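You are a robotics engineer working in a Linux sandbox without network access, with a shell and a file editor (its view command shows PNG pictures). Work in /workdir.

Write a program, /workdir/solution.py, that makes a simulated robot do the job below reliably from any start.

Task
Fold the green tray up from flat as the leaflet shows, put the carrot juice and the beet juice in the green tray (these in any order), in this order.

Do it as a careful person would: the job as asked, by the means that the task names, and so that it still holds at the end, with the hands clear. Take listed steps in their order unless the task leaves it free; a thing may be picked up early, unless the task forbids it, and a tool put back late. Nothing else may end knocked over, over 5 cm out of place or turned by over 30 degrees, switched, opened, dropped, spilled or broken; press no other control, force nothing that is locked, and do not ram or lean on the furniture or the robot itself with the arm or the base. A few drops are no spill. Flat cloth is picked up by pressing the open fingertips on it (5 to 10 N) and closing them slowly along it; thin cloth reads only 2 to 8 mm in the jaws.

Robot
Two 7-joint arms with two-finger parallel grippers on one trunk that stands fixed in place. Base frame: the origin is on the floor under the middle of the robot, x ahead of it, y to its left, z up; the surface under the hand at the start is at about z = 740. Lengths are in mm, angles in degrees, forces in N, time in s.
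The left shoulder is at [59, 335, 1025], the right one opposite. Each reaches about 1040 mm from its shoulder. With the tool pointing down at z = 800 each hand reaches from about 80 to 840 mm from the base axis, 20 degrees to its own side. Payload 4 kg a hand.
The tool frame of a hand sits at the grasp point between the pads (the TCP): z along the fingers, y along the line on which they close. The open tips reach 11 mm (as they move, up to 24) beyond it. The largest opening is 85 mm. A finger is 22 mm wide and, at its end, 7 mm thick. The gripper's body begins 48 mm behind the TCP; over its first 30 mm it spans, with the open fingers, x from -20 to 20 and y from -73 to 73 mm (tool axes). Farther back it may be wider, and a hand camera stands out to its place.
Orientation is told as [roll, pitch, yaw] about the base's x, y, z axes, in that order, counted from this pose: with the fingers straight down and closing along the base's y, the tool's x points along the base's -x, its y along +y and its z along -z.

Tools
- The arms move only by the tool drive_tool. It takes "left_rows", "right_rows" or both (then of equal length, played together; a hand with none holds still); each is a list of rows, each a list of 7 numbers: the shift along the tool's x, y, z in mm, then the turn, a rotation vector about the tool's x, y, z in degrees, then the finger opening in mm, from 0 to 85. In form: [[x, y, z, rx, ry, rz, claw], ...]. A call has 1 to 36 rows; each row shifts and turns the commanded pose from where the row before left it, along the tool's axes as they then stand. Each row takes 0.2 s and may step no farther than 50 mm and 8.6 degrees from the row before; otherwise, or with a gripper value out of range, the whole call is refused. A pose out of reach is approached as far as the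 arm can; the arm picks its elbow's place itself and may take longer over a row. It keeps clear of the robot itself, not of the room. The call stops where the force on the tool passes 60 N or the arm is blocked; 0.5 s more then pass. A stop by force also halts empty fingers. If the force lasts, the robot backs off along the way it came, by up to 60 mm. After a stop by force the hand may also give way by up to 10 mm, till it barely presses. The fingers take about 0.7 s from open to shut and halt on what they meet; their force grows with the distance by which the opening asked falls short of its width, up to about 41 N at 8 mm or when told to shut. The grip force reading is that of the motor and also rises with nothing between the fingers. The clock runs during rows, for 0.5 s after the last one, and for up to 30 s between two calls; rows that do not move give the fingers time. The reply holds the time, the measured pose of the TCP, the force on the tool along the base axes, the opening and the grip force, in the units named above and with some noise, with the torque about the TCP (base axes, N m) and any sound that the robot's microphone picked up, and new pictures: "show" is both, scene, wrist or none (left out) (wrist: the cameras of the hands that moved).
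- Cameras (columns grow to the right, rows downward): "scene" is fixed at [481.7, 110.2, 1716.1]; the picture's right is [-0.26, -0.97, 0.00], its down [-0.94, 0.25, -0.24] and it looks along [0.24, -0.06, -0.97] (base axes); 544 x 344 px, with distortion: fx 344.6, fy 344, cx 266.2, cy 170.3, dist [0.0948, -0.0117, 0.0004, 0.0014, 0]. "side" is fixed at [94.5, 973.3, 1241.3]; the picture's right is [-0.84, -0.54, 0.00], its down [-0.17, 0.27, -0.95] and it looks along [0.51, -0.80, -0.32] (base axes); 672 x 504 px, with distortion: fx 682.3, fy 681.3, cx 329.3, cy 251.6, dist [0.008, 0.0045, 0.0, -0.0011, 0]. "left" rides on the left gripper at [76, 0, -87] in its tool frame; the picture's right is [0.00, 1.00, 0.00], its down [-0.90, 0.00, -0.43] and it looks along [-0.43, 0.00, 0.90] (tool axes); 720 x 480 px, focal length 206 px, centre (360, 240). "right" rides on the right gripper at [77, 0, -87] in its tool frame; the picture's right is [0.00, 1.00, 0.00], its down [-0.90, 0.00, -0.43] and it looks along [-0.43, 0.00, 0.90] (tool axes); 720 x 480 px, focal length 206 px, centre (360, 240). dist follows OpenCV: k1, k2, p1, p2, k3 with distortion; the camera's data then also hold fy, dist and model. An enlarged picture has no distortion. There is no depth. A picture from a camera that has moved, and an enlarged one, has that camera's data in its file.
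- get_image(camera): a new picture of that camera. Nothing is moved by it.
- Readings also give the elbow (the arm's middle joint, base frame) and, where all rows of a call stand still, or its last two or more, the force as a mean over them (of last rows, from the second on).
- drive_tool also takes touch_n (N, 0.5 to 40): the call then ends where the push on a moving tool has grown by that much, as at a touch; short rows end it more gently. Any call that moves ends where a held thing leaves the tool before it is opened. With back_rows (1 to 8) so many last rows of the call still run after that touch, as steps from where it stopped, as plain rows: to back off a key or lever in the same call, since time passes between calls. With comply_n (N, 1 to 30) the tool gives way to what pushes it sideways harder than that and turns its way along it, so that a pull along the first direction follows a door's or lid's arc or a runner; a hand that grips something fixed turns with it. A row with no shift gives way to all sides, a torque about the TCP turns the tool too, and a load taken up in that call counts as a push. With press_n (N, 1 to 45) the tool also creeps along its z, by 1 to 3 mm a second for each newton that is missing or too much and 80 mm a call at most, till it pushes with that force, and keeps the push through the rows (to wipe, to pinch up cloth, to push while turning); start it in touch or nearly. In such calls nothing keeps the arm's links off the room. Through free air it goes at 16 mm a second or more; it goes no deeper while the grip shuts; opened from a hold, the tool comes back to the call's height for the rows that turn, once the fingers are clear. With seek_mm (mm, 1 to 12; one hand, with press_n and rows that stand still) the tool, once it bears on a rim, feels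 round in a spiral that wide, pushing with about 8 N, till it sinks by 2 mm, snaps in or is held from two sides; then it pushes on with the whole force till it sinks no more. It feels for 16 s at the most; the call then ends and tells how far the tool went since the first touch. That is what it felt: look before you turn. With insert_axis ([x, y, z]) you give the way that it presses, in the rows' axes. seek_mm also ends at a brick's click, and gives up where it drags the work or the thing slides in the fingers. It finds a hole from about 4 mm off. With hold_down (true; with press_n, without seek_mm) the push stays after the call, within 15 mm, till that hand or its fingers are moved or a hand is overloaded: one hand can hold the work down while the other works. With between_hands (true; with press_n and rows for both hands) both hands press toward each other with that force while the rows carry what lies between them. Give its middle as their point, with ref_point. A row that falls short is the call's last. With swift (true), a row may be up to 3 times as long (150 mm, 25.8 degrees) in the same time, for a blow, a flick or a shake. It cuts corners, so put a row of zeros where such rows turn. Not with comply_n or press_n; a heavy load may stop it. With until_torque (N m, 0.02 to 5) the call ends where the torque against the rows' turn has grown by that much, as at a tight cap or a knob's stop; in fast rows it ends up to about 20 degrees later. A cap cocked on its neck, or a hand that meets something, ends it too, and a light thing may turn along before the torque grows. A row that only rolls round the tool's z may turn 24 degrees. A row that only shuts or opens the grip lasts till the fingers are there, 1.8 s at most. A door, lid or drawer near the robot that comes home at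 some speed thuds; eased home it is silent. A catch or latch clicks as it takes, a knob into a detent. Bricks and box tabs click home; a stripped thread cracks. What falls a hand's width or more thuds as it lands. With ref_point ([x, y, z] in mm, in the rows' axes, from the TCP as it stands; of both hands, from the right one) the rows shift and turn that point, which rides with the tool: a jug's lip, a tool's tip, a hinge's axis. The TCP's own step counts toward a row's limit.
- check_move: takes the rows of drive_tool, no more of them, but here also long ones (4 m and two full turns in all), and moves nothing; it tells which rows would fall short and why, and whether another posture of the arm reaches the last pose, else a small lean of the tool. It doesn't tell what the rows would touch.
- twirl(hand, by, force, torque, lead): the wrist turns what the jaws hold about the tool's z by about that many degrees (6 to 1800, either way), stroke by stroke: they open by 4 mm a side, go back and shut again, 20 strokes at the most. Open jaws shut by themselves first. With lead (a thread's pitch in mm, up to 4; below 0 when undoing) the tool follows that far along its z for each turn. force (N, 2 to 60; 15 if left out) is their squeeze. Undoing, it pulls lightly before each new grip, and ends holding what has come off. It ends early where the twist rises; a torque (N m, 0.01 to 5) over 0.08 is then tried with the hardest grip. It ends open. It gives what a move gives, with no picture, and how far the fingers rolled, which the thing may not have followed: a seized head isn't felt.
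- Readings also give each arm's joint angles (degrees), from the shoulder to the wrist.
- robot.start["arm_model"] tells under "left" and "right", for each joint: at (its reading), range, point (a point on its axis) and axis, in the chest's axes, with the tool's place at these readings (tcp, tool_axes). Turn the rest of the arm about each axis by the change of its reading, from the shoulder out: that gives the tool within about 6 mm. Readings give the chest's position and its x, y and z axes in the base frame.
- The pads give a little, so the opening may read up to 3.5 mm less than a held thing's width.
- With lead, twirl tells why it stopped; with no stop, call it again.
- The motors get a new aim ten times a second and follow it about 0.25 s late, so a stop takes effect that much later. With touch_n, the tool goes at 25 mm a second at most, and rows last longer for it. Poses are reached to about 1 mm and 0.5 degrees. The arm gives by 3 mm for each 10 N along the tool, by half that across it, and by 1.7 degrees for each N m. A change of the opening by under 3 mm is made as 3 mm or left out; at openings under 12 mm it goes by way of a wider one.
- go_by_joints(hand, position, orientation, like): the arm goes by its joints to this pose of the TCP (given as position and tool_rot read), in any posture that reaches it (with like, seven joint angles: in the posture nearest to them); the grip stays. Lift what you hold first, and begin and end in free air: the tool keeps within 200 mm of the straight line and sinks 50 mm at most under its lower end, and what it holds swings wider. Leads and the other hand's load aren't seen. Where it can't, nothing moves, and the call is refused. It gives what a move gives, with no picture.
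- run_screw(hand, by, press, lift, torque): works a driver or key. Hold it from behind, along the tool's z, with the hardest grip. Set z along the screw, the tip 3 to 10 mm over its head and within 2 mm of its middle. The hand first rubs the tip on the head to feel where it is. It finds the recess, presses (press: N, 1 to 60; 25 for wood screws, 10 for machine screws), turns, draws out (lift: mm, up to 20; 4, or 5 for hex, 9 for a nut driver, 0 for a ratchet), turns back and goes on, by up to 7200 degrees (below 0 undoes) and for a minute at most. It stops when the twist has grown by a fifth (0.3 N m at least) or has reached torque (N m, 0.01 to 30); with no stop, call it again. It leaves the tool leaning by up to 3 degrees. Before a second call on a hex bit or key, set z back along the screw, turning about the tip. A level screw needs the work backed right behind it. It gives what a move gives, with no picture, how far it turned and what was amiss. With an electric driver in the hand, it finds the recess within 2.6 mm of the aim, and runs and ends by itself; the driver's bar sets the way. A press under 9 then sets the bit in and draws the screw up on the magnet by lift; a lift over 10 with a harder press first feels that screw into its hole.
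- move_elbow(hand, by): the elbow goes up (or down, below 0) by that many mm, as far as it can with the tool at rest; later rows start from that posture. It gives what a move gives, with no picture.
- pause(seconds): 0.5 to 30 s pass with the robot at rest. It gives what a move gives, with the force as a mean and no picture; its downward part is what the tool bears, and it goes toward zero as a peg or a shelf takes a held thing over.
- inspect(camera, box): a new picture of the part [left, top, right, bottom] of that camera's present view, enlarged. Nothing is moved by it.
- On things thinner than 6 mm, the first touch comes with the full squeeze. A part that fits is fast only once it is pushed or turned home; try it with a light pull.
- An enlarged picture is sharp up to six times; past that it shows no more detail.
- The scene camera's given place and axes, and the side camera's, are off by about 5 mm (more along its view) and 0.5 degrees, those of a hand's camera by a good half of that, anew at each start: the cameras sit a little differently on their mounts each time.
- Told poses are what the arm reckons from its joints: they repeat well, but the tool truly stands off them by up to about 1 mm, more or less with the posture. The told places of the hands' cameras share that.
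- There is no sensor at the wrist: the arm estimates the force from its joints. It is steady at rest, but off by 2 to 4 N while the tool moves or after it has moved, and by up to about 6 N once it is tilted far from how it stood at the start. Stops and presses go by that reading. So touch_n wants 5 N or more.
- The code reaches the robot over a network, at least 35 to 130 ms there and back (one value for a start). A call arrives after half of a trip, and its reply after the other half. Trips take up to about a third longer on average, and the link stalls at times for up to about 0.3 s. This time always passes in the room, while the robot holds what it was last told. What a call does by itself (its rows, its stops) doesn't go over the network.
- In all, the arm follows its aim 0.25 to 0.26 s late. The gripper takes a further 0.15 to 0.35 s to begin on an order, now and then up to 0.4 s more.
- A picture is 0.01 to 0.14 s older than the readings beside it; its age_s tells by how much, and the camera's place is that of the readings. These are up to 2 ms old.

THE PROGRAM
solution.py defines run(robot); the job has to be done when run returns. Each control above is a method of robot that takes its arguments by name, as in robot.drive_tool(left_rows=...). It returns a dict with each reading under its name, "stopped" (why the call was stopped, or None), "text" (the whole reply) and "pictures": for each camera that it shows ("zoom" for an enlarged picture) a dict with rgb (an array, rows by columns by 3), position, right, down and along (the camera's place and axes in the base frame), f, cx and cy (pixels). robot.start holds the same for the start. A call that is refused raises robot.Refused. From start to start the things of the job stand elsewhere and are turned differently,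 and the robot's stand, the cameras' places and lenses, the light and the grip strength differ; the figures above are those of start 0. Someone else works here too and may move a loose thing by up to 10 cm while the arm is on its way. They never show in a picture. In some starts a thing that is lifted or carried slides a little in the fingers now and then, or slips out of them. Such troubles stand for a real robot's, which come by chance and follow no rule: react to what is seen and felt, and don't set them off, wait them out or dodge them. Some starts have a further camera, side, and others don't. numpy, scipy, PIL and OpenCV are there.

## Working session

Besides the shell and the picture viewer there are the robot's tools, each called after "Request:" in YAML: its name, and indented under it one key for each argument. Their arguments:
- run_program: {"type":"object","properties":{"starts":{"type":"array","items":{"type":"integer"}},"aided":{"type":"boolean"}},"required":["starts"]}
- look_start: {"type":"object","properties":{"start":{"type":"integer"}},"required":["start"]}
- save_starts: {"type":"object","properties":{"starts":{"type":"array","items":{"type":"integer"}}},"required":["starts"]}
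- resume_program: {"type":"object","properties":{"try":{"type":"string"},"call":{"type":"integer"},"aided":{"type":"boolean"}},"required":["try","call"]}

Start 0 reads:
clock: 0.0
left_position: [497.8, 218.2, 1040.4]
left_tool_rot: [0.0, -0.1, 0.0]
left_force: [0.0, 0.0, 0.0]
left_ft_torque: [0.0, 0.0, 0.0]
left_opening: 85.2
left_grasp_force: 0.1
left_joint angles: [-12.3, 25.3, -41.0, 81.6, 16.6, 79.1, 151.0]
left_elbow: [229.8, 374.1, 1407.1]
right_position: [482.3, -251.1, 1028.5]
right_tool_rot: [0.0, -0.1, 0.0]
right_force: [0.0, 0.0, 0.0]
right_ft_torque: [0.0, 0.0, 0.0]
right_opening: 85.2
right_grasp_force: 0.1
right_joint angles: [-33.2, 37.1, -77.0, 87.1, 36.2, 84.5, 135.4]
right_elbow: [263.0, -475.0, 1364.0]
chest position: [0.0, 0.0, 1024.8]
chest axes: [[1.0, 0.0, 0.0], [0.0, 1.0, 0.0], [0.0, 0.0, 1.0]]
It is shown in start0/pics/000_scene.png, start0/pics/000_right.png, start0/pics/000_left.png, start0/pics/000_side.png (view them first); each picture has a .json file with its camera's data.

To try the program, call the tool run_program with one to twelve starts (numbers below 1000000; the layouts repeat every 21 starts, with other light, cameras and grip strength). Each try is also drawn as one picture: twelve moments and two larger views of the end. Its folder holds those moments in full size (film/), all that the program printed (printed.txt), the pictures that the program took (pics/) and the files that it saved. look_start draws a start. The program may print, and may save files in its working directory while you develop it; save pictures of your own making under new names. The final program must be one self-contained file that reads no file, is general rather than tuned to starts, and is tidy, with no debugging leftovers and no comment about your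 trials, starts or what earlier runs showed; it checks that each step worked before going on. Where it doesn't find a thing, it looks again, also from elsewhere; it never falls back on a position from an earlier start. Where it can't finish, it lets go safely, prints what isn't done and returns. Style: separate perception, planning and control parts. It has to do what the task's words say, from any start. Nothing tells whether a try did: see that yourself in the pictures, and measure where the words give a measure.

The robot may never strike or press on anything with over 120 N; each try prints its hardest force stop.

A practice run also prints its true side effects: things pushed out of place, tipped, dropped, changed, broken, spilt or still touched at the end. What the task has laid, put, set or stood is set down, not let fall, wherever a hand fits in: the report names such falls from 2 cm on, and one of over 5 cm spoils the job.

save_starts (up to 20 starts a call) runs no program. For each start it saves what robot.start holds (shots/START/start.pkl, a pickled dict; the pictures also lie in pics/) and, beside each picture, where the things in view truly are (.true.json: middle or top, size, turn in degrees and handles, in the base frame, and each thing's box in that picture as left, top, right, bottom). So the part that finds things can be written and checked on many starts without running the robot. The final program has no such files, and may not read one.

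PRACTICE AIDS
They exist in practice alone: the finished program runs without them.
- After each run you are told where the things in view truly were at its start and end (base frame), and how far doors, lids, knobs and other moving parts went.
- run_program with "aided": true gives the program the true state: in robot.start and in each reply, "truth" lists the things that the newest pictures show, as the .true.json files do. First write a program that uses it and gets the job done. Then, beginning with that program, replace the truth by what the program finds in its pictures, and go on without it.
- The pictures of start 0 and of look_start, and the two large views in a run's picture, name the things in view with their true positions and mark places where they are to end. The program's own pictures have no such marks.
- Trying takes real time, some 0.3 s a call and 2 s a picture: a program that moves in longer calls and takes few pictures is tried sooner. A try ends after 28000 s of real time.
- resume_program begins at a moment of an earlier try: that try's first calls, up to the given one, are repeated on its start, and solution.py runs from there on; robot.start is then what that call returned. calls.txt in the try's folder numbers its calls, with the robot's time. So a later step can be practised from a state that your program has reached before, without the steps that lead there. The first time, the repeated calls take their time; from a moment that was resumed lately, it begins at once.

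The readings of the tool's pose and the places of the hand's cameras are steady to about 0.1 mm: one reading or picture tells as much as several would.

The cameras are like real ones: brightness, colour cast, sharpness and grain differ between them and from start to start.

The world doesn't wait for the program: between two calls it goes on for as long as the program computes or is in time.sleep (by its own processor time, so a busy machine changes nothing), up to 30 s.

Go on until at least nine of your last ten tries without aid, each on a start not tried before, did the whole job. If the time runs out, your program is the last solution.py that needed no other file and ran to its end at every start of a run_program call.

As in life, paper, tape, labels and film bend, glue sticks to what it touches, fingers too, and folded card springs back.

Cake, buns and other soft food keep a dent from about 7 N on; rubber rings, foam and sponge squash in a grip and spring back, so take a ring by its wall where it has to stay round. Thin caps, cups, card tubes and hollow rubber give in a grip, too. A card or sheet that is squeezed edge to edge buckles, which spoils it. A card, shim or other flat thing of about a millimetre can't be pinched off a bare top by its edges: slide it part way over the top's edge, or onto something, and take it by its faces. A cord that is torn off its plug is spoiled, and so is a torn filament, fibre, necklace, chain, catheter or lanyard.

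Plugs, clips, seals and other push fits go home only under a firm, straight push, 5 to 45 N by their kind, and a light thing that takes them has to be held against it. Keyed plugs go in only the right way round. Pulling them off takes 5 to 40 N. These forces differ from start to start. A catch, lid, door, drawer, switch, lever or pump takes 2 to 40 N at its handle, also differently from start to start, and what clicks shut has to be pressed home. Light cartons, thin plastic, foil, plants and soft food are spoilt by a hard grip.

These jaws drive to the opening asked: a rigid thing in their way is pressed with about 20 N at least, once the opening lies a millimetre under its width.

```bash
cd /workdir; ls -laR . | head -60; cat start0/pics/*.json; nproc; free -g; python3 -V
```

```text
.:
total 16
drwxr-xr-x  4 agent agent 4096 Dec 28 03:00 .
drwxr-xr-x 22 root  root  4096 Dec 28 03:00 ..
drwxr-xr-x  2 agent agent 4096 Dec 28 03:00 pics
drwxr-xr-x  3 agent agent 4096 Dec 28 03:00 start0

./pics:
total 8
drwxr-xr-x 2 agent agent 4096 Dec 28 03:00 .
drwxr-xr-x 4 agent agent 4096 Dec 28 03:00 ..

./start0:
total 12
drwxr-xr-x 3 agent agent 4096 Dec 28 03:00 .
drwxr-xr-x 4 agent agent 4096 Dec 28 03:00 ..
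drwxr-xr-x 2 agent agent 4096 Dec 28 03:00 pics

./start0/pics:
total 1864
drwxr-xr-x 2 agent agent   4096 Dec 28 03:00 .
drwxr-xr-x 3 agent agent   4096 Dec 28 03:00 ..
-rw-r--r-- 1 agent agent    195 Jan  1  1970 000_left.json
-rw-r--r-- 1 agent agent 559027 Jan  1  1970 000_left.png
-rw-r--r-- 1 agent agent    193 Jan  1  1970 000_right.json
-rw-r--r-- 1 agent agent 533903 Jan  1  1970 000_right.png
-rw-r--r-- 1 agent agent    275 Jan  1  1970 000_scene.json
-rw-r--r-- 1 agent agent 285472 Jan  1  1970 000_scene.png
-rw-r--r-- 1 agent agent    267 Jan  1  1970 000_side.json
-rw-r--r-- 1 agent agent 498232 Jan  1  1970 000_side.png
{"position": [421.8, 218.5, 1126.4], "right": [0.0007, 1.0, -0.0003], "down": [0.9026, -0.0004, 0.4307], "along": [0.4307, -0.0005, -0.9026], "f": 206.3, "cx": 360.0, "cy": 240.0, "age_s": 0.028}{"position": [406.1, -250.7, 1114.1], "right": [0.0008, 1.0, 0.001], "down": [0.9024, -0.0012, 0.4309], "along": [0.4309, 0.0006, -0.9024], "f": 206.3, "cx": 360.0, "cy": 240.0, "age_s": 0.037}{"position": [481.7, 110.2, 1716.1], "right": [-0.2592, -0.9658, 0.0], "down": [-0.9366, 0.2513, -0.2441], "along": [0.2358, -0.0633, -0.9697], "f": 344.6, "cx": 266.2, "cy": 170.3, "fy": 344.0, "dist": [0.0948, -0.0117, 0.0004, 0.0014, 0], "model": "radial", "age_s": 0.022}{"position": [94.5, 973.3, 1241.3], "right": [-0.84, -0.5426, 0.0], "down": [-0.173, 0.2679, -0.9478], "along": [0.5143, -0.7961, -0.3189], "f": 682.3, "cx": 329.3, "cy": 251.6, "fy": 681.3, "dist": [0.008, 0.0045, 0.0, -0.0011, 0], "model": "radial", "age_s": 0.032}2
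               total        used        free      shared  buff/cache   available
Mem:               3           0           3           0           0           3
Swap:              0           0           0
Python 3.13.15
```

View /workdir/start0/pics/000_scene.png

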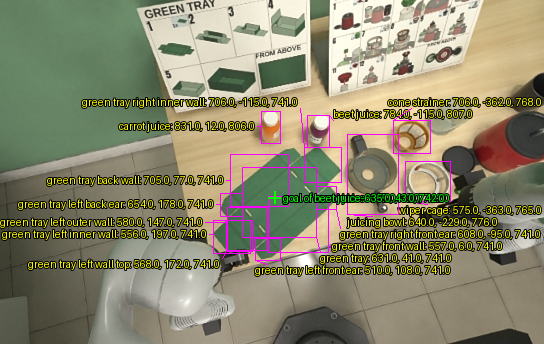

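View /workdir/start0/pics/000_right.png

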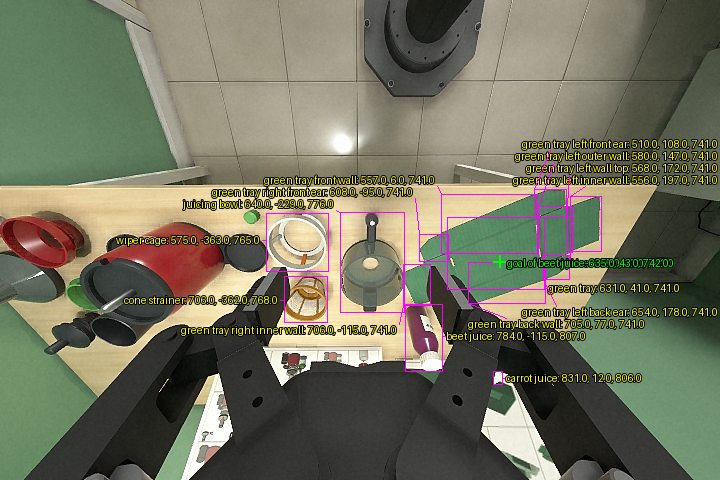

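View /workdir/start0/pics/000_left.png

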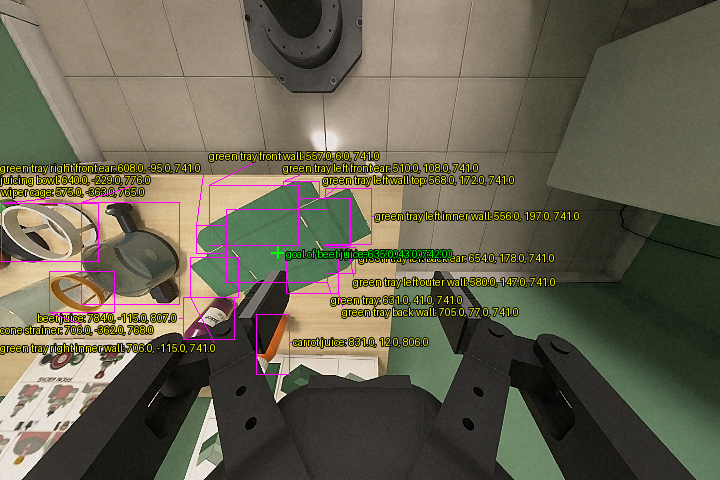

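View /workdir/start0/pics/000_side.png

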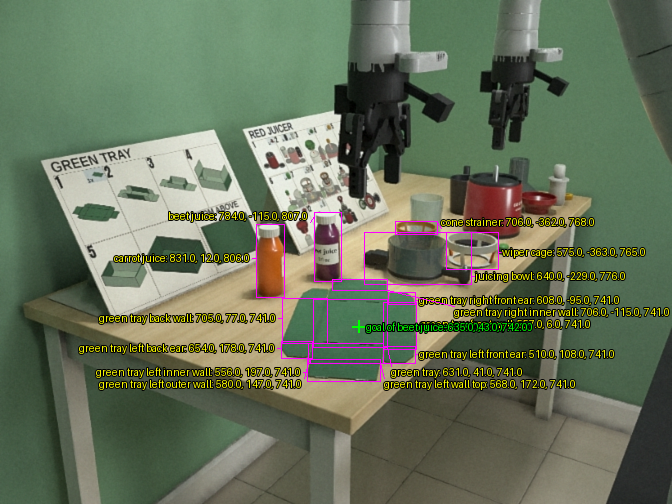

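Request:
save_starts:
  starts: [0,1,2,3,4,5,6,7,8,9,10,11,12,13,14,15,16,17,18,19]

```text
shots/0: start.pkl, pics/000_scene.true.json, pics/000_right.true.json, pics/000_left.true.json, pics/000_side.true.json
shots/1: start.pkl, pics/000_scene.true.json, pics/000_right.true.json, pics/000_left.true.json, pics/000_side.true.json
shots/2: start.pkl, pics/000_scene.true.json, pics/000_right.true.json, pics/000_left.true.json, pics/000_side.true.json
shots/3: start.pkl, pics/000_scene.true.json, pics/000_right.true.json, pics/000_left.true.json, pics/000_side.true.json
shots/4: start.pkl, pics/000_scene.true.json, pics/000_right.true.json, pics/000_left.true.json, pics/000_side.true.json
shots/5: start.pkl, pics/000_scene.true.json, pics/000_right.true.json, pics/000_left.true.json, pics/000_side.true.json
shots/6: start.pkl, pics/000_scene.true.json, pics/000_right.true.json, pics/000_left.true.json, pics/000_side.true.json
shots/7: start.pkl, pics/000_scene.true.json, pics/000_right.true.json, pics/000_left.true.json, pics/000_side.true.json
shots/8: start.pkl, pics/000_scene.true.json, pics/000_right.true.json, pics/000_left.true.json, pics/000_side.true.json
shots/9: start.pkl, pics/000_scene.true.json, pics/000_right.true.json, pics/000_left.true.json, pics/000_side.true.json
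shots/10: start.pkl, pics/000_scene.true.json, pics/000_right.true.json, pics/000_left.true.json, pics/000_side.true.json
shots/11: start.pkl, pics/000_scene.true.json, pics/000_right.true.json, pics/000_left.true.json, pics/000_side.true.json
shots/12: start.pkl, pics/000_scene.true.json, pics/000_right.true.json, pics/000_left.true.json, pics/000_side.true.json
shots/13: start.pkl, pics/000_scene.true.json, pics/000_right.true.json, pics/000_left.true.json, pics/000_side.true.json
shots/14: start.pkl, pics/000_scene.true.json, pics/000_right.true.json, pics/000_left.true.json, pics/000_side.true.json
shots/15: start.pkl, pics/000_scene.true.json, pics/000_right.true.json, pics/000_left.true.json, pics/000_side.true.json
shots/16: start.pkl, pics/000_scene.true.json, pics/000_right.true.json, pics/000_left.true.json, pics/000_side.true.json
shots/17: start.pkl, pics/000_scene.true.json, pics/000_right.true.json, pics/000_left.true.json, pics/000_side.true.json
shots/18: start.pkl, pics/000_scene.true.json, pics/000_right.true.json, pics/000_left.true.json, pics/000_side.true.json
shots/19: start.pkl, pics/000_scene.true.json, pics/000_right.true.json, pics/000_left.true.json, pics/000_side.true.json
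```

Request:
save_starts:
  starts: [20]

```text
shots/20: start.pkl, pics/000_scene.true.json, pics/000_right.true.json, pics/000_left.true.json, pics/000_side.true.json
```

```bash
cd /workdir; ls shots/0 shots/0/pics; cat shots/0/pics/000_scene.true.json; echo; python3 -c "
import pickle
d=pickle.load(open('shots/0/start.pkl','rb'))
for k,v in d.items():
    if k=='pictures':
        for c,p in v.items(): print(c,{a:(b if a!='rgb' else b.shape) for a,b in p.items()})
    else: print(k,v)
"
```

```text
shots/0:
pics
start.pkl

shots/0/pics:
000_left.json
000_left.png
000_left.true.json
000_right.json
000_right.png
000_right.true.json
000_scene.json
000_scene.png
000_scene.true.json
000_side.json
000_side.png
000_side.true.json
{"time_s": 0.0, "things": [{"name": "green tray", "centre": [631.0, 41.0, 741.0], "size": [181.0, 112.0, 2.0], "yaw": -64.0, "tilt": 0, "foot_top_z": [740.0, 742.0], "box": [242, 167, 316, 237]}, {"name": "carrot juice", "centre": [831.0, 12.0, 806.0], "size": [52.0, 52.0, 132.0], "yaw": -10.0, "tilt": 0, "foot_top_z": [740.0, 872.0], "box": [261, 111, 280, 143]}, {"name": "green tray inside", "top": [635.0, 43.0, 742.0], "size": [142.0, 86.0], "yaw": -64.0}, {"name": "beet juice", "centre": [784.0, -115.0, 807.0], "size": [52.0, 52.0, 132.0], "yaw": -164.0, "tilt": 3, "foot_top_z": [740.0, 874.0], "box": [307, 115, 329, 147]}, {"name": "wiper cage", "centre": [575.0, -363.0, 765.0], "size": [107.0, 107.0, 50.0], "yaw": -90.0, "tilt": 0, "foot_top_z": [740.0, 790.0], "box": [405, 161, 450, 201]}, {"name": "green tray left inner wall", "centre": [556.0, 197.0, 741.0], "handles": [[548.0, 213.0, 741.0]], "moves": "turns", "axis": [0.9, 0.43, 0.0], "pivot": [567.0, 174.0, 741.0], "now": -0.0, "shut_open": [90.0, 0.0], "box": [213, 220, 250, 253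]}, {"name": "green tray left wall top", "centre": [568.0, 172.0, 741.0], "moves": "turns", "axis": [0.9, 0.43, 0.0], "pivot": [569.0, 170.0, 741.0], "now": -0.0, "shut_open": [90.0, 0.0], "box": [226, 220, 252, 251]}, {"name": "juicing bowl", "centre": [640.0, -229.0, 776.0], "size": [232.0, 121.0, 72.0], "yaw": 0.0, "tilt": 0, "foot_top_z": [740.0, 812.0], "box": [347, 134, 398, 214]}, {"name": "green tray left outer wall", "centre": [580.0, 147.0, 741.0], "moves": "turns", "axis": [0.9, 0.43, 0.0], "pivot": [592.0, 123.0, 741.0], "now": 0.0, "shut_open": [90.0, 0.0], "box": [227, 207, 267, 250]}, {"name": "green tray left front ear", "centre": [510.0, 108.0, 741.0], "handles": [[505.0, 127.0, 741.0]], "moves": "turns", "axis": [0.9, 0.43, 0.0], "pivot": [518.0, 85.0, 741.0], "now": -0.0, "shut_open": [90.0, 0.0], "box": [255, 238, 280, 260]}, {"name": "green tray left back ear", "centre": [654.0, 178.0, 741.0], "handles": [[642.0, 194.0, 741.0]], "moves": "turns", "axis": [0.9, 0.43, 0.0], "pivot": [667.0, 157.0, 741.0], "now": 0.0, "shut_open": [90.0, 0.0], "box": [220, 193, 242, 216]}, {"name": "green tray right front ear", "centre": [608.0, -95.0, 741.0], "handles": [[620.0, -111.0, 741.0]], "moves": "turns", "axis": [-0.9, -0.43, 0.0], "pivot": [595.0, -74.0, 741.0], "now": -0.0, "shut_open": [90.0, 0.0], "box": [316, 186, 336, 209]}, {"name": "cone strainer", "centre": [706.0, -362.0, 768.0], "size": [89.0, 89.0, 56.0], "yaw": -90.0, "tilt": 0, "foot_top_z": [740.0, 796.0], "box": [393, 120, 430, 153]}, {"name": "green tray front wall", "centre": [557.0, 6.0, 741.0], "moves": "turns", "axis": [-0.43, 0.9, 0.0], "pivot": [581.0, 17.0, 741.0], "now": -0.0, "shut_open": [90.0, 0.0], "box": [268, 196, 328, 252]}, {"name": "green tray right inner wall", "centre": [706.0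, -115.0, 741.0], "handles": [[714.0, -131.0, 741.0]], "moves": "turns", "axis": [-0.9, -0.43, 0.0], "pivot": [695.0, -92.0, 741.0], "now": -0.0, "shut_open": [90.0, 0.0], "box": [304, 147, 341, 182]}, {"name": "green tray back wall", "centre": [705.0, 77.0, 741.0], "moves": "turns", "axis": [0.43, -0.9, 0.0], "pivot": [681.0, 66.0, 741.0], "now": 0.1, "shut_open": [90.0, 0.0], "box": [230, 154, 288, 206]}]}
stopped None
text clock: 0.0
left_position: [497.8, 218.2, 1040.4]
left_tool_rot: [0.0, -0.1, 0.0]
left_force: [0.0, 0.0, 0.0]
left_ft_torque: [0.0, 0.0, 0.0]
left_opening: 85.2
left_grasp_force: 0.1
left_joint angles: [-12.3, 25.3, -41.0, 81.6, 16.6, 79.1, 151.0]
left_elbow: [229.8, 374.1, 1407.1]
right_position: [482.3, -251.1, 1028.5]
right_tool_rot: [0.0, -0.1, 0.0]
right_force: [0.0, 0.0, 0.0]
right_ft_torque: [0.0, 0.0, 0.0]
right_opening: 85.2
right_grasp_force: 0.1
right_joint angles: [-33.2, 37.1, -77.0, 87.1, 36.2, 84.5, 135.4]
right_elbow: [263.0, -475.0, 1364.0]
chest position: [0.0, 0.0, 1024.8]
chest axes: [[1.0, 0.0, 0.0], [0.0, 1.0, 0.0], [0.0, 0.0, 1.0]]
clock 0.0
left_position [497.8, 218.2, 1040.4]
left_tool_rot [0.0, -0.1, 0.0]
left_force [0.0, 0.0, 0.0]
left_ft_torque [0.0, 0.0, 0.0]
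left_opening 85.2
left_grasp_force 0.1
left_joint angles [-12.3, 25.3, -41.0, 81.6, 16.6, 79.1, 151.0]
left_elbow [229.8, 374.1, 1407.1]
right_position [482.3, -251.1, 1028.5]
right_tool_rot [0.0, -0.1, 0.0]
right_force [0.0, 0.0, 0.0]
right_ft_torque [0.0, 0.0, 0.0]
right_opening 85.2
right_grasp_force 0.1
right_joint angles [-33.2, 37.1, -77.0, 87.1, 36.2, 84.5, 135.4]
right_elbow [263.0, -475.0, 1364.0]
chest position [0.0, 0.0, 1024.8]
chest axes [[1.0, 0.0, 0.0], [0.0, 1.0, 0.0], [0.0, 0.0, 1.0]]
scene {'position': array([ 481.7,  110.2, 1716.1]), 'right': array([-0.2592, -0.9658,  0.    ]), 'down': array([-0.9366,  0.2513, -0.2441]), 'along': array([ 0.2358, -0.0633, -0.9697]), 'f': 344.6, 'cx': 266.2, 'cy': 170.3, 'fy': 344.0, 'dist': array([ 0.0948, -0.0117,  0.0004,  0.0014,  0.    ]), 'model': 'radial', 'age_s': 0.022, 'rgb': (344, 544, 3)}
right {'position': array([ 406.1, -250.7, 1114.1]), 'right': array([8.e-04, 1.e+00, 1.e-03]), 'down': array([ 0.9024, -0.0012,  0.4309]), 'along': array([ 4.309e-01,  6.000e-04, -9.024e-01]), 'f': 206.3, 'cx': 360.0, 'cy': 240.0, 'age_s': 0.037, 'rgb': (480, 720, 3)}
left {'position': array([ 421.8,  218.5, 1126.4]), 'right': array([ 7.e-04,  1.e+00, -3.e-04]), 'down': array([ 9.026e-01, -4.000e-04,  4.307e-01]), 'along': array([ 4.307e-01, -5.000e-04, -9.026e-01]), 'f': 206.3, 'cx': 360.0, 'cy': 240.0, 'age_s': 0.028, 'rgb': (480, 720, 3)}
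side {'position': array([  94.5,  973.3, 1241.3]), 'right': array([-0.84  , -0.5426,  0.    ]), 'down': array([-0.173 ,  0.2679, -0.9478]), 'along': array([ 0.5143, -0.7961, -0.3189]), 'f': 682.3, 'cx': 329.3, 'cy': 251.6, 'fy': 681.3, 'dist': array([ 0.008 ,  0.0045,  0.    , -0.0011,  0.    ]), 'model': 'radial', 'age_s': 0.032, 'rgb': (504, 672, 3)}
arm_model {'left': {'at': [-12.31, 25.29, -41.03, 81.63, 16.58, 79.14, 150.95], 'range': [[-175.0, 175.0], [-126.0, 126.0], [-175.0, 175.0], [2.0, 145.0], [-175.0, 175.0], [-117.0, 117.0], [-175.0, 175.0]], 'point': [[60.0, 330.0, -128.4], [58.9, 335.2, 0.0], [145.3, 360.6, 190.2], [230.5, 374.3, 382.2], [406.7, 269.3, 345.0], [497.6, 218.6, 325.1], [497.7, 218.3, 157.7]], 'axis': [[0.0, 0.0, -1.0], [-0.2133, 0.977, 0.0], [0.4174, 0.0911, 0.9041], [0.419, 0.8636, -0.2805], [0.8585, -0.4774, -0.1873], [0.4859, 0.874, -0.0001], [0.001, -0.0007, -1.0]], 'slides': [False, False, False, False, False, False, False], 'tcp': [497.8, 218.2, 15.6], 'tool_axes': [[-1.0, 0.0005, -0.001], [0.0005, 1.0, -0.0007], [0.001, -0.0007, -1.0]]}, 'right': {'at': [-33.24, 37.13, -77.0, 87.06, 36.23, 84.49, 135.37], 'range': [[-175.0, 175.0], [-126.0, 126.0], [-175.0, 175.0], [2.0, 145.0], [-175.0, 175.0], [-117.0, 117.0], [-175.0, 175.0]], 'point': [[60.0, -330.0, -128.4], [57.1, -334.5, 0.0], [159.8, -409.4, 167.7], [262.6, -475.2, 339.2], [407.1, -325.6, 323.2], [482.1, -251.5, 313.2], [482.1, -251.2, 145.7]], 'axis': [[0.0, 0.0, 1.0], [0.5482, 0.8364, 0.0], [-0.5049, 0.3309, -0.7972], [-0.5264, 0.6139, 0.5882], [-0.7091, -0.6987, 0.0947], [-0.7019, 0.7123, -0.0002], [-0.0011, -0.0007, 1.0]], 'slides': [False, False, False, False, False, False, False], 'tcp': [482.3, -251.1, 3.7], 'tool_axes': [[-1.0, 0.0008, -0.0011], [0.0008, 1.0, 0.0007], [0.0011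, 0.0007, -1.0]]}}
```

```bash
cd /workdir; python3 -c "
import json,glob
for s in range(21):
    T={}
    for f in glob.glob(f'shots/{s}/pics/*.true.json'):
        for t in json.load(open(f))['things']: T[t['name']]=t
    print('==',s,sorted(x.split('_')[1].split('.')[0] for x in glob.glob(f'shots/{s}/pics/*.true.json')))
    for n,t in T.items():
        if 'moves' in t: continue
        print('   ',n,t.get('centre',t.get('top')),t.get('size'),t.get('yaw'),t.get('tilt'),t.get('foot_top_z'))
"
python3 - <<'E'
from PIL import Image
for k,cam in enumerate(['scene']):
    W,H=544,344
    for p in range(2):
        im=Image.new('RGB',(W*3,H*4))
        for i in range(12):
            s=p*12+i
            if s>20: break
            im.paste(Image.open(f'/workdir/shots/{s}/pics/000_{cam}.png').convert('RGB'),((i%3)*W,(i//3)*H))
        im.save(f'/workdir/m_{cam}{p}.png')
E
```

```text
== 0 ['left', 'right', 'scene', 'side']
    green tray [631.0, 41.0, 741.0] [181.0, 112.0, 2.0] -64.0 0 [740.0, 742.0]
    carrot juice [831.0, 12.0, 806.0] [52.0, 52.0, 132.0] -10.0 0 [740.0, 872.0]
    green tray inside [635.0, 43.0, 742.0] [142.0, 86.0] -64.0 None None
    beet juice [784.0, -115.0, 807.0] [52.0, 52.0, 132.0] -164.0 3 [740.0, 874.0]
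    wiper cage [575.0, -363.0, 765.0] [107.0, 107.0, 50.0] -90.0 0 [740.0, 790.0]
    juicing bowl [640.0, -229.0, 776.0] [232.0, 121.0, 72.0] 0.0 0 [740.0, 812.0]
    cone strainer [706.0, -362.0, 768.0] [89.0, 89.0, 56.0] -90.0 0 [740.0, 796.0]
== 1 ['left', 'right', 'scene', 'side']
    green tray [674.0, -51.0, 741.0] [181.0, 112.0, 2.0] -76.0 0 [740.0, 742.0]
    carrot juice [856.0, 5.0, 806.0] [52.0, 52.0, 132.0] 82.0 0 [740.0, 872.0]
    green tray inside [678.0, -50.0, 742.0] [142.0, 86.0] -76.0 None None
    beet juice [811.0, -260.0, 806.0] [52.0, 52.0, 132.0] 156.0 0 [740.0, 872.0]
    juicing bowl [640.0, -379.0, 776.0] [232.0, 121.0, 72.0] 0.0 0 [740.0, 812.0]
    wiper cage [575.0, -513.0, 765.0] [107.0, 107.0, 50.0] -90.0 0 [740.0, 790.0]
    cone strainer [706.0, -512.0, 768.0] [89.0, 89.0, 56.0] -90.0 0 [740.0, 796.0]
== 2 ['left', 'right', 'scene', 'side']
    green tray [570.0, -16.0, 741.0] [181.0, 112.0, 2.0] -35.0 0 [740.0, 742.0]
    carrot juice [671.0, 206.0, 806.0] [52.0, 52.0, 132.0] -88.0 0 [740.0, 872.0]
    green tray inside [573.0, -13.0, 742.0] [142.0, 86.0] -35.0 None None
    beet juice [849.0, -43.0, 806.0] [52.0, 52.0, 132.0] -91.0 0 [740.0, 872.0]
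== 3 ['left', 'right', 'scene', 'side']
    green tray [623.0, 99.0, 741.0] [181.0, 112.0, 2.0] 95.0 0 [740.0, 742.0]
    carrot juice [794.0, 194.0, 806.0] [52.0, 52.0, 132.0] -31.0 0 [740.0, 872.0]
    green tray inside [619.0, 99.0, 742.0] [142.0, 86.0] 95.0 None None
    beet juice [860.0, 27.0, 806.0] [52.0, 52.0, 132.0] 107.0 0 [740.0, 872.0]
    juicing bowl [640.0, -229.0, 776.0] [232.0, 121.0, 72.0] 0.0 0 [740.0, 812.0]
== 4 ['left', 'right', 'scene', 'side']
    green tray [451.0, -17.0, 741.0] [181.0, 112.0, 2.0] -35.0 0 [740.0, 742.0]
    carrot juice [553.0, 92.0, 806.0] [52.0, 52.0, 132.0] -153.0 0 [740.0, 872.0]
    green tray inside [454.0, -14.0, 742.0] [142.0, 86.0] -35.0 None None
    beet juice [662.0, -4.0, 806.0] [52.0, 52.0, 132.0] -166.0 0 [740.0, 872.0]
    juicing bowl [721.0, -311.0, 776.0] [232.0, 121.0, 72.0] 45.0 0 [740.0, 812.0]
    card tray leaflet [786.0, 167.0, 873.0] [420.0, 193.0, 265.0] -51.0 0 [740.0, 1005.0]
== 5 ['left', 'right', 'scene', 'side']
    green tray [636.0, 166.0, 741.0] [181.0, 112.0, 2.0] -122.0 0 [740.0, 742.0]
    carrot juice [855.0, 172.0, 806.0] [52.0, 52.0, 132.0] 116.0 0 [740.0, 872.0]
    green tray inside [640.0, 164.0, 742.0] [142.0, 86.0] -122.0 None None
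    beet juice [808.0, 44.0, 806.0] [52.0, 52.0, 132.0] -64.0 0 [740.0, 872.0]
    juicing bowl [640.0, -229.0, 776.0] [232.0, 121.0, 72.0] 0.0 0 [740.0, 812.0]
    wiper cage [575.0, -363.0, 765.0] [107.0, 107.0, 50.0] -90.0 0 [740.0, 790.0]
== 6 ['left', 'right', 'scene', 'side']
    green tray [649.0, 159.0, 741.0] [181.0, 112.0, 2.0] -111.0 0 [740.0, 742.0]
    carrot juice [865.0, 149.0, 806.0] [52.0, 52.0, 132.0] -55.0 0 [740.0, 872.0]
    green tray inside [652.0, 157.0, 742.0] [142.0, 86.0] -111.0 None None
    beet juice [875.0, 15.0, 806.0] [52.0, 52.0, 132.0] 28.0 0 [740.0, 872.0]
    juicing bowl [640.0, -229.0, 776.0] [232.0, 121.0, 72.0] 0.0 0 [740.0, 812.0]
    wiper cage [575.0, -363.0, 765.0] [107.0, 107.0, 50.0] -90.0 0 [740.0, 790.0]
    cone strainer [706.0, -362.0, 768.0] [89.0, 89.0, 56.0] -90.0 0 [740.0, 796.0]
== 7 ['left', 'right', 'scene', 'side']
    green tray [568.0, -113.0, 741.0] [181.0, 112.0, 2.0] -81.0 0 [740.0, 742.0]
    carrot juice [543.0, 108.0, 806.0] [52.0, 52.0, 132.0] 129.0 0 [740.0, 872.0]
    green tray inside [572.0, -113.0, 742.0] [142.0, 86.0] -81.0 None None
    beet juice [678.0, 53.0, 806.0] [52.0, 52.0, 132.0] -110.0 0 [740.0, 872.0]
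    card tray leaflet [803.0, 175.0, 873.0] [420.0, 193.0, 265.0] -39.0 0 [740.0, 1005.0]
== 8 ['left', 'right', 'scene', 'side']
    green tray [658.0, 7.0, 741.0] [181.0, 112.0, 2.0] -85.0 0 [740.0, 742.0]
    carrot juice [866.0, 142.0, 806.0] [52.0, 52.0, 132.0] 97.0 0 [740.0, 872.0]
    green tray inside [662.0, 7.0, 742.0] [142.0, 86.0] -85.0 None None
    beet juice [817.0, -51.0, 806.0] [52.0, 52.0, 132.0] 156.0 0 [740.0, 872.0]
    juicing bowl [640.0, -279.0, 776.0] [232.0, 121.0, 72.0] 0.0 0 [740.0, 812.0]
    wiper cage [575.0, -413.0, 765.0] [107.0, 107.0, 50.0] -90.0 0 [740.0, 790.0]
    cone strainer [706.0, -412.0, 768.0] [89.0, 89.0, 56.0] -90.0 0 [740.0, 796.0]
== 9 ['left', 'right', 'scene', 'side']
    green tray [646.0, 15.0, 741.0] [181.0, 112.0, 2.0] -101.0 0 [740.0, 742.0]
    carrot juice [848.0, -140.0, 806.0] [52.0, 52.0, 132.0] 119.0 0 [740.0, 872.0]
    green tray inside [650.0, 14.0, 742.0] [142.0, 86.0] -101.0 None None
    beet juice [875.0, 93.0, 806.0] [52.0, 52.0, 132.0] 85.0 0 [740.0, 872.0]
    juicing bowl [690.0, -279.0, 776.0] [232.0, 121.0, 72.0] 0.0 0 [740.0, 812.0]
    wiper cage [625.0, -413.0, 765.0] [107.0, 107.0, 50.0] -90.0 0 [740.0, 790.0]
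== 10 ['left', 'right', 'scene', 'side']
    green tray [659.0, -50.0, 741.0] [181.0, 112.0, 2.0] -62.0 0 [740.0, 742.0]
    carrot juice [886.0, 129.0, 806.0] [52.0, 52.0, 132.0] -114.0 0 [740.0, 872.0]
    green tray inside [662.0, -48.0, 742.0] [142.0, 86.0] -62.0 None None
    beet juice [891.0, -93.0, 806.0] [52.0, 52.0, 132.0] -107.0 0 [740.0, 872.0]
    juicing bowl [690.0, -329.0, 776.0] [232.0, 121.0, 72.0] 0.0 0 [740.0, 812.0]
    wiper cage [625.0, -463.0, 765.0] [107.0, 107.0, 50.0] -90.0 0 [740.0, 790.0]
== 11 ['left', 'right', 'scene', 'side']
    green tray [672.0, 39.0, 741.0] [181.0, 112.0, 2.0] -87.0 0 [740.0, 742.0]
    carrot juice [824.0, 71.0, 806.0] [52.0, 52.0, 132.0] 3.0 0 [740.0, 872.0]
    green tray inside [676.0, 39.0, 742.0] [142.0, 86.0] -87.0 None None
    beet juice [854.0, -51.0, 806.0] [52.0, 52.0, 132.0] 92.0 0 [740.0, 872.0]
    juicing bowl [640.0, -329.0, 776.0] [232.0, 121.0, 72.0] 0.0 0 [740.0, 812.0]
== 12 ['left', 'right', 'scene', 'side']
    green tray [556.0, -124.0, 741.0] [181.0, 112.0, 2.0] -26.0 0 [740.0, 742.0]
    carrot juice [541.0, 174.0, 806.0] [52.0, 52.0, 132.0] -129.0 0 [740.0, 872.0]
    green tray inside [558.0, -121.0, 742.0] [142.0, 86.0] -26.0 None None
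    beet juice [676.0, -20.0, 806.0] [52.0, 52.0, 132.0] -54.0 0 [740.0, 872.0]
    juicing bowl [721.0, -311.0, 776.0] [232.0, 121.0, 72.0] 45.0 0 [740.0, 812.0]
== 13 ['left', 'right', 'scene', 'side']
    green tray [629.0, -70.0, 741.0] [181.0, 112.0, 2.0] -64.0 0 [740.0, 742.0]
    carrot juice [791.0, -39.0, 806.0] [52.0, 52.0, 132.0] -174.0 0 [740.0, 872.0]
    green tray inside [632.0, -69.0, 742.0] [142.0, 86.0] -64.0 None None
    beet juice [869.0, -277.0, 806.0] [52.0, 52.0, 132.0] 91.0 0 [740.0, 872.0]
    juicing bowl [640.0, -379.0, 776.0] [232.0, 121.0, 72.0] 0.0 0 [740.0, 812.0]
    wiper cage [575.0, -513.0, 765.0] [107.0, 107.0, 50.0] -90.0 0 [740.0, 790.0]
== 14 ['left', 'right', 'scene', 'side']
    green tray [647.0, -115.0, 741.0] [181.0, 112.0, 2.0] -56.0 0 [740.0, 742.0]
    carrot juice [771.0, 84.0, 806.0] [52.0, 52.0, 132.0] 145.0 0 [740.0, 872.0]
    green tray inside [651.0, -113.0, 742.0] [142.0, 86.0] -56.0 None None
    beet juice [827.0, -75.0, 806.0] [52.0, 52.0, 132.0] -71.0 0 [740.0, 872.0]
    juicing bowl [640.0, -379.0, 776.0] [232.0, 121.0, 72.0] 0.0 0 [740.0, 812.0]
    wiper cage [575.0, -513.0, 765.0] [107.0, 107.0, 50.0] -90.0 0 [740.0, 790.0]
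    cone strainer [706.0, -512.0, 768.0] [89.0, 89.0, 56.0] -90.0 0 [740.0, 796.0]
== 15 ['left', 'right', 'scene', 'side']
    green tray [667.0, -54.0, 741.0] [181.0, 112.0, 2.0] -99.0 0 [740.0, 742.0]
    carrot juice [908.0, 96.0, 806.0] [52.0, 52.0, 132.0] -71.0 0 [740.0, 872.0]
    green tray inside [671.0, -54.0, 742.0] [142.0, 86.0] -99.0 None None
    beet juice [894.0, -10.0, 806.0] [52.0, 52.0, 132.0] 97.0 0 [740.0, 872.0]
    juicing bowl [690.0, -379.0, 776.0] [232.0, 121.0, 72.0] 0.0 0 [740.0, 812.0]
== 16 ['left', 'right', 'scene', 'side']
    green tray [547.0, -14.0, 741.0] [181.0, 112.0, 2.0] 106.0 0 [740.0, 742.0]
    carrot juice [699.0, 90.0, 806.0] [52.0, 52.0, 132.0] -64.0 0 [740.0, 872.0]
    green tray inside [543.0, -15.0, 742.0] [142.0, 86.0] 106.0 None None
    beet juice [761.0, -5.0, 806.0] [52.0, 52.0, 132.0] 104.0 0 [740.0, 872.0]
    card tray leaflet [800.0, 247.0, 873.0] [420.0, 193.0, 265.0] -40.0 0 [740.0, 1005.0]
== 17 ['left', 'right', 'scene', 'side']
    green tray [592.0, -10.0, 741.0] [181.0, 112.0, 2.0] -93.0 0 [740.0, 742.0]
    carrot juice [741.0, 69.0, 806.0] [52.0, 52.0, 132.0] 62.0 0 [740.0, 872.0]
    green tray inside [596.0, -10.0, 742.0] [142.0, 86.0] -93.0 None None
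    beet juice [837.0, -1.0, 806.0] [52.0, 52.0, 132.0] -142.0 0 [740.0, 872.0]
== 18 ['left', 'right', 'scene', 'side']
    green tray [672.0, 78.0, 741.0] [181.0, 112.0, 2.0] -97.0 0 [740.0, 742.0]
    carrot juice [849.0, 94.0, 806.0] [52.0, 52.0, 132.0] -85.0 0 [740.0, 872.0]
    green tray inside [675.0, 77.0, 742.0] [142.0, 86.0] -97.0 None None
    beet juice [840.0, -119.0, 806.0] [52.0, 52.0, 132.0] -163.0 0 [740.0, 872.0]
    juicing bowl [640.0, -279.0, 776.0] [232.0, 121.0, 72.0] 0.0 0 [740.0, 812.0]
    wiper cage [575.0, -413.0, 765.0] [107.0, 107.0, 50.0] -90.0 0 [740.0, 790.0]
    cone strainer [706.0, -412.0, 768.0] [89.0, 89.0, 56.0] -90.0 0 [740.0, 796.0]
== 19 ['left', 'right', 'scene', 'side']
    green tray [642.0, -21.0, 741.0] [181.0, 112.0, 2.0] 90.0 0 [740.0, 742.0]
    carrot juice [868.0, 172.0, 806.0] [52.0, 52.0, 132.0] 3.0 0 [740.0, 872.0]
    green tray inside [638.0, -21.0, 742.0] [142.0, 86.0] 90.0 None None
    beet juice [873.0, -134.0, 806.0] [52.0, 52.0, 132.0] -173.0 0 [740.0, 872.0]
    juicing bowl [690.0, -279.0, 776.0] [232.0, 121.0, 72.0] 0.0 0 [740.0, 812.0]
    wiper cage [625.0, -413.0, 765.0] [107.0, 107.0, 50.0] -90.0 0 [740.0, 790.0]
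== 20 ['left', 'right', 'scene', 'side']
    green tray [643.0, 119.0, 741.0] [181.0, 112.0, 2.0] 98.0 0 [740.0, 742.0]
    carrot juice [831.0, 219.0, 806.0] [52.0, 52.0, 132.0] 90.0 0 [740.0, 872.0]
    green tray inside [639.0, 118.0, 742.0] [142.0, 86.0] 98.0 None None
    beet juice [800.0, 10.0, 806.0] [52.0, 52.0, 132.0] -12.0 0 [740.0, 872.0]
    juicing bowl [640.0, -229.0, 776.0] [232.0, 121.0, 72.0] 0.0 0 [740.0, 812.0]
    wiper cage [575.0, -363.0, 765.0] [107.0, 107.0, 50.0] -90.0 0 [740.0, 790.0]
```

View /workdir/m_scene0.png

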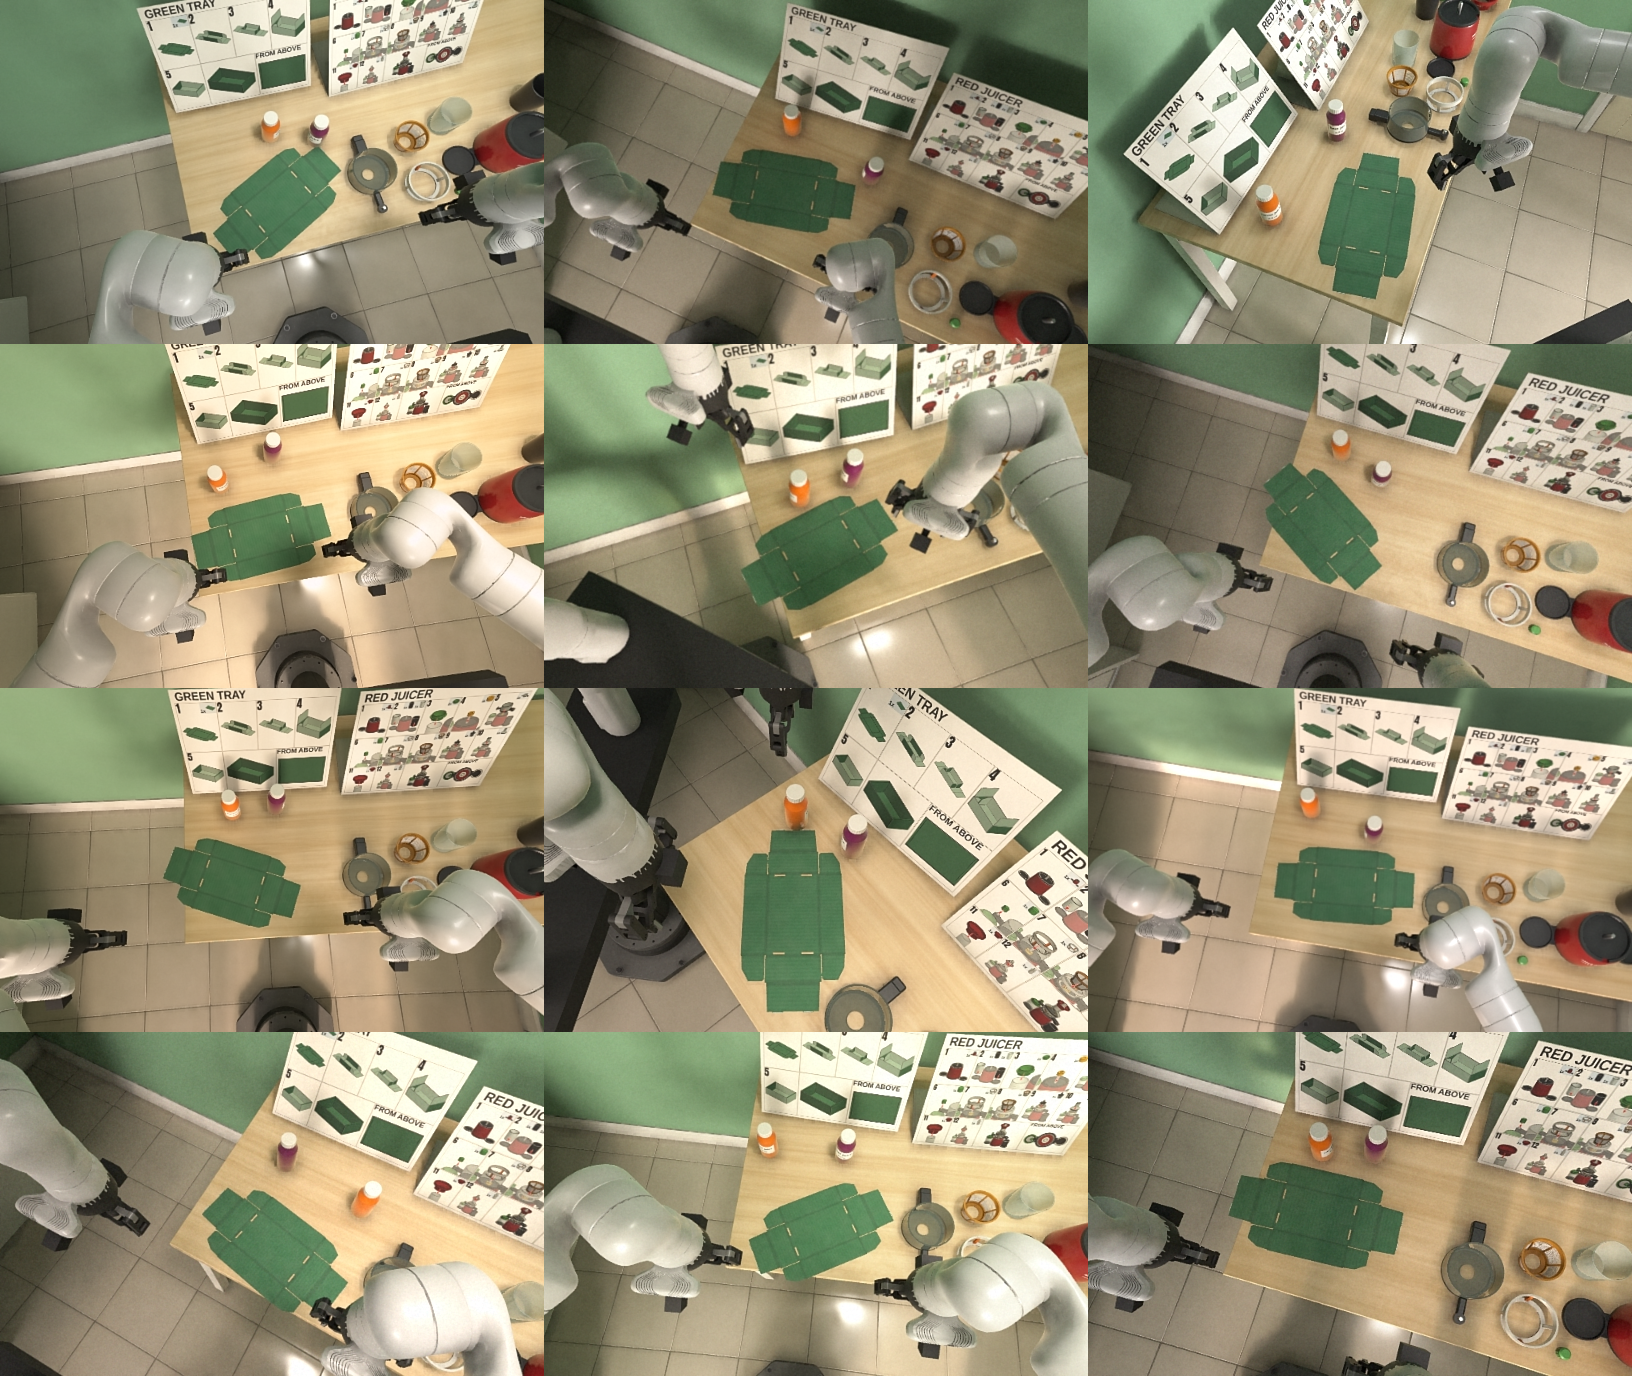

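View /workdir/m_scene1.png

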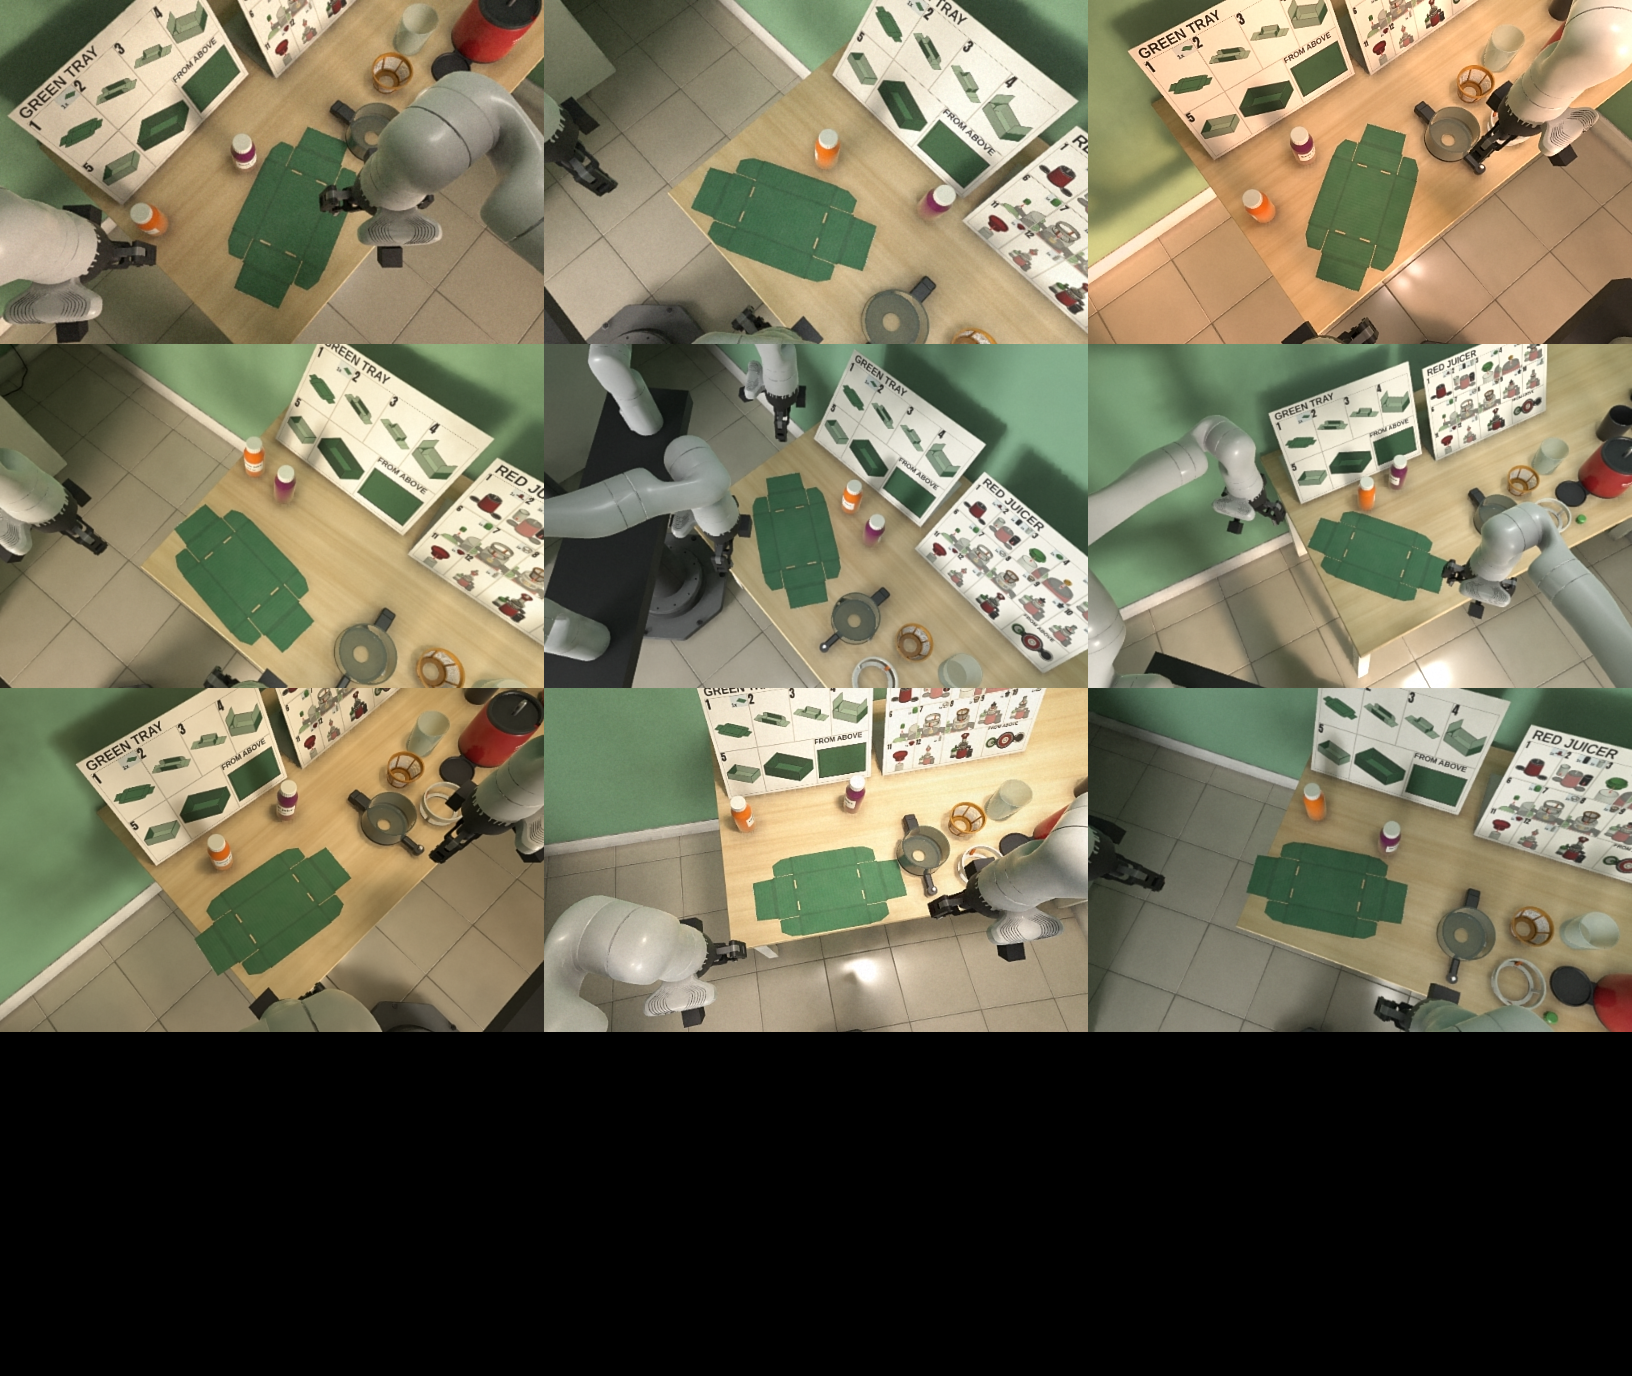

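```bash
cd /workdir; cat > solution.py <<'E'
import numpy as np, json
def run(robot):
    print([m for m in dir(robot) if not m.startswith('_')])
    for t in robot.start.get('truth',[]): print(t)
    r=robot.inspect(camera='side',box=[30,120,270,320])
    print(r['text'])
    r=robot.inspect(camera='side',box=[40,160,150,240])
    r=robot.inspect(camera='side',box=[130,140,240,220])
    r=robot.inspect(camera='side',box=[80,220,200,310])
    r=robot.inspect(camera='scene',box=[135,0,320,115])
    r=robot.inspect(camera='scene',box=[205,140,350,265])
    r=robot.inspect(camera='left',box=[180,170,380,310])
    r=robot.inspect(camera='side',box=[260,270,440,390])
    print({k:v for k,v in r['pictures']['zoom'].items() if k!='rgb'}, r['pictures']['zoom']['rgb'].shape)
E
```

```text
(no output)
```

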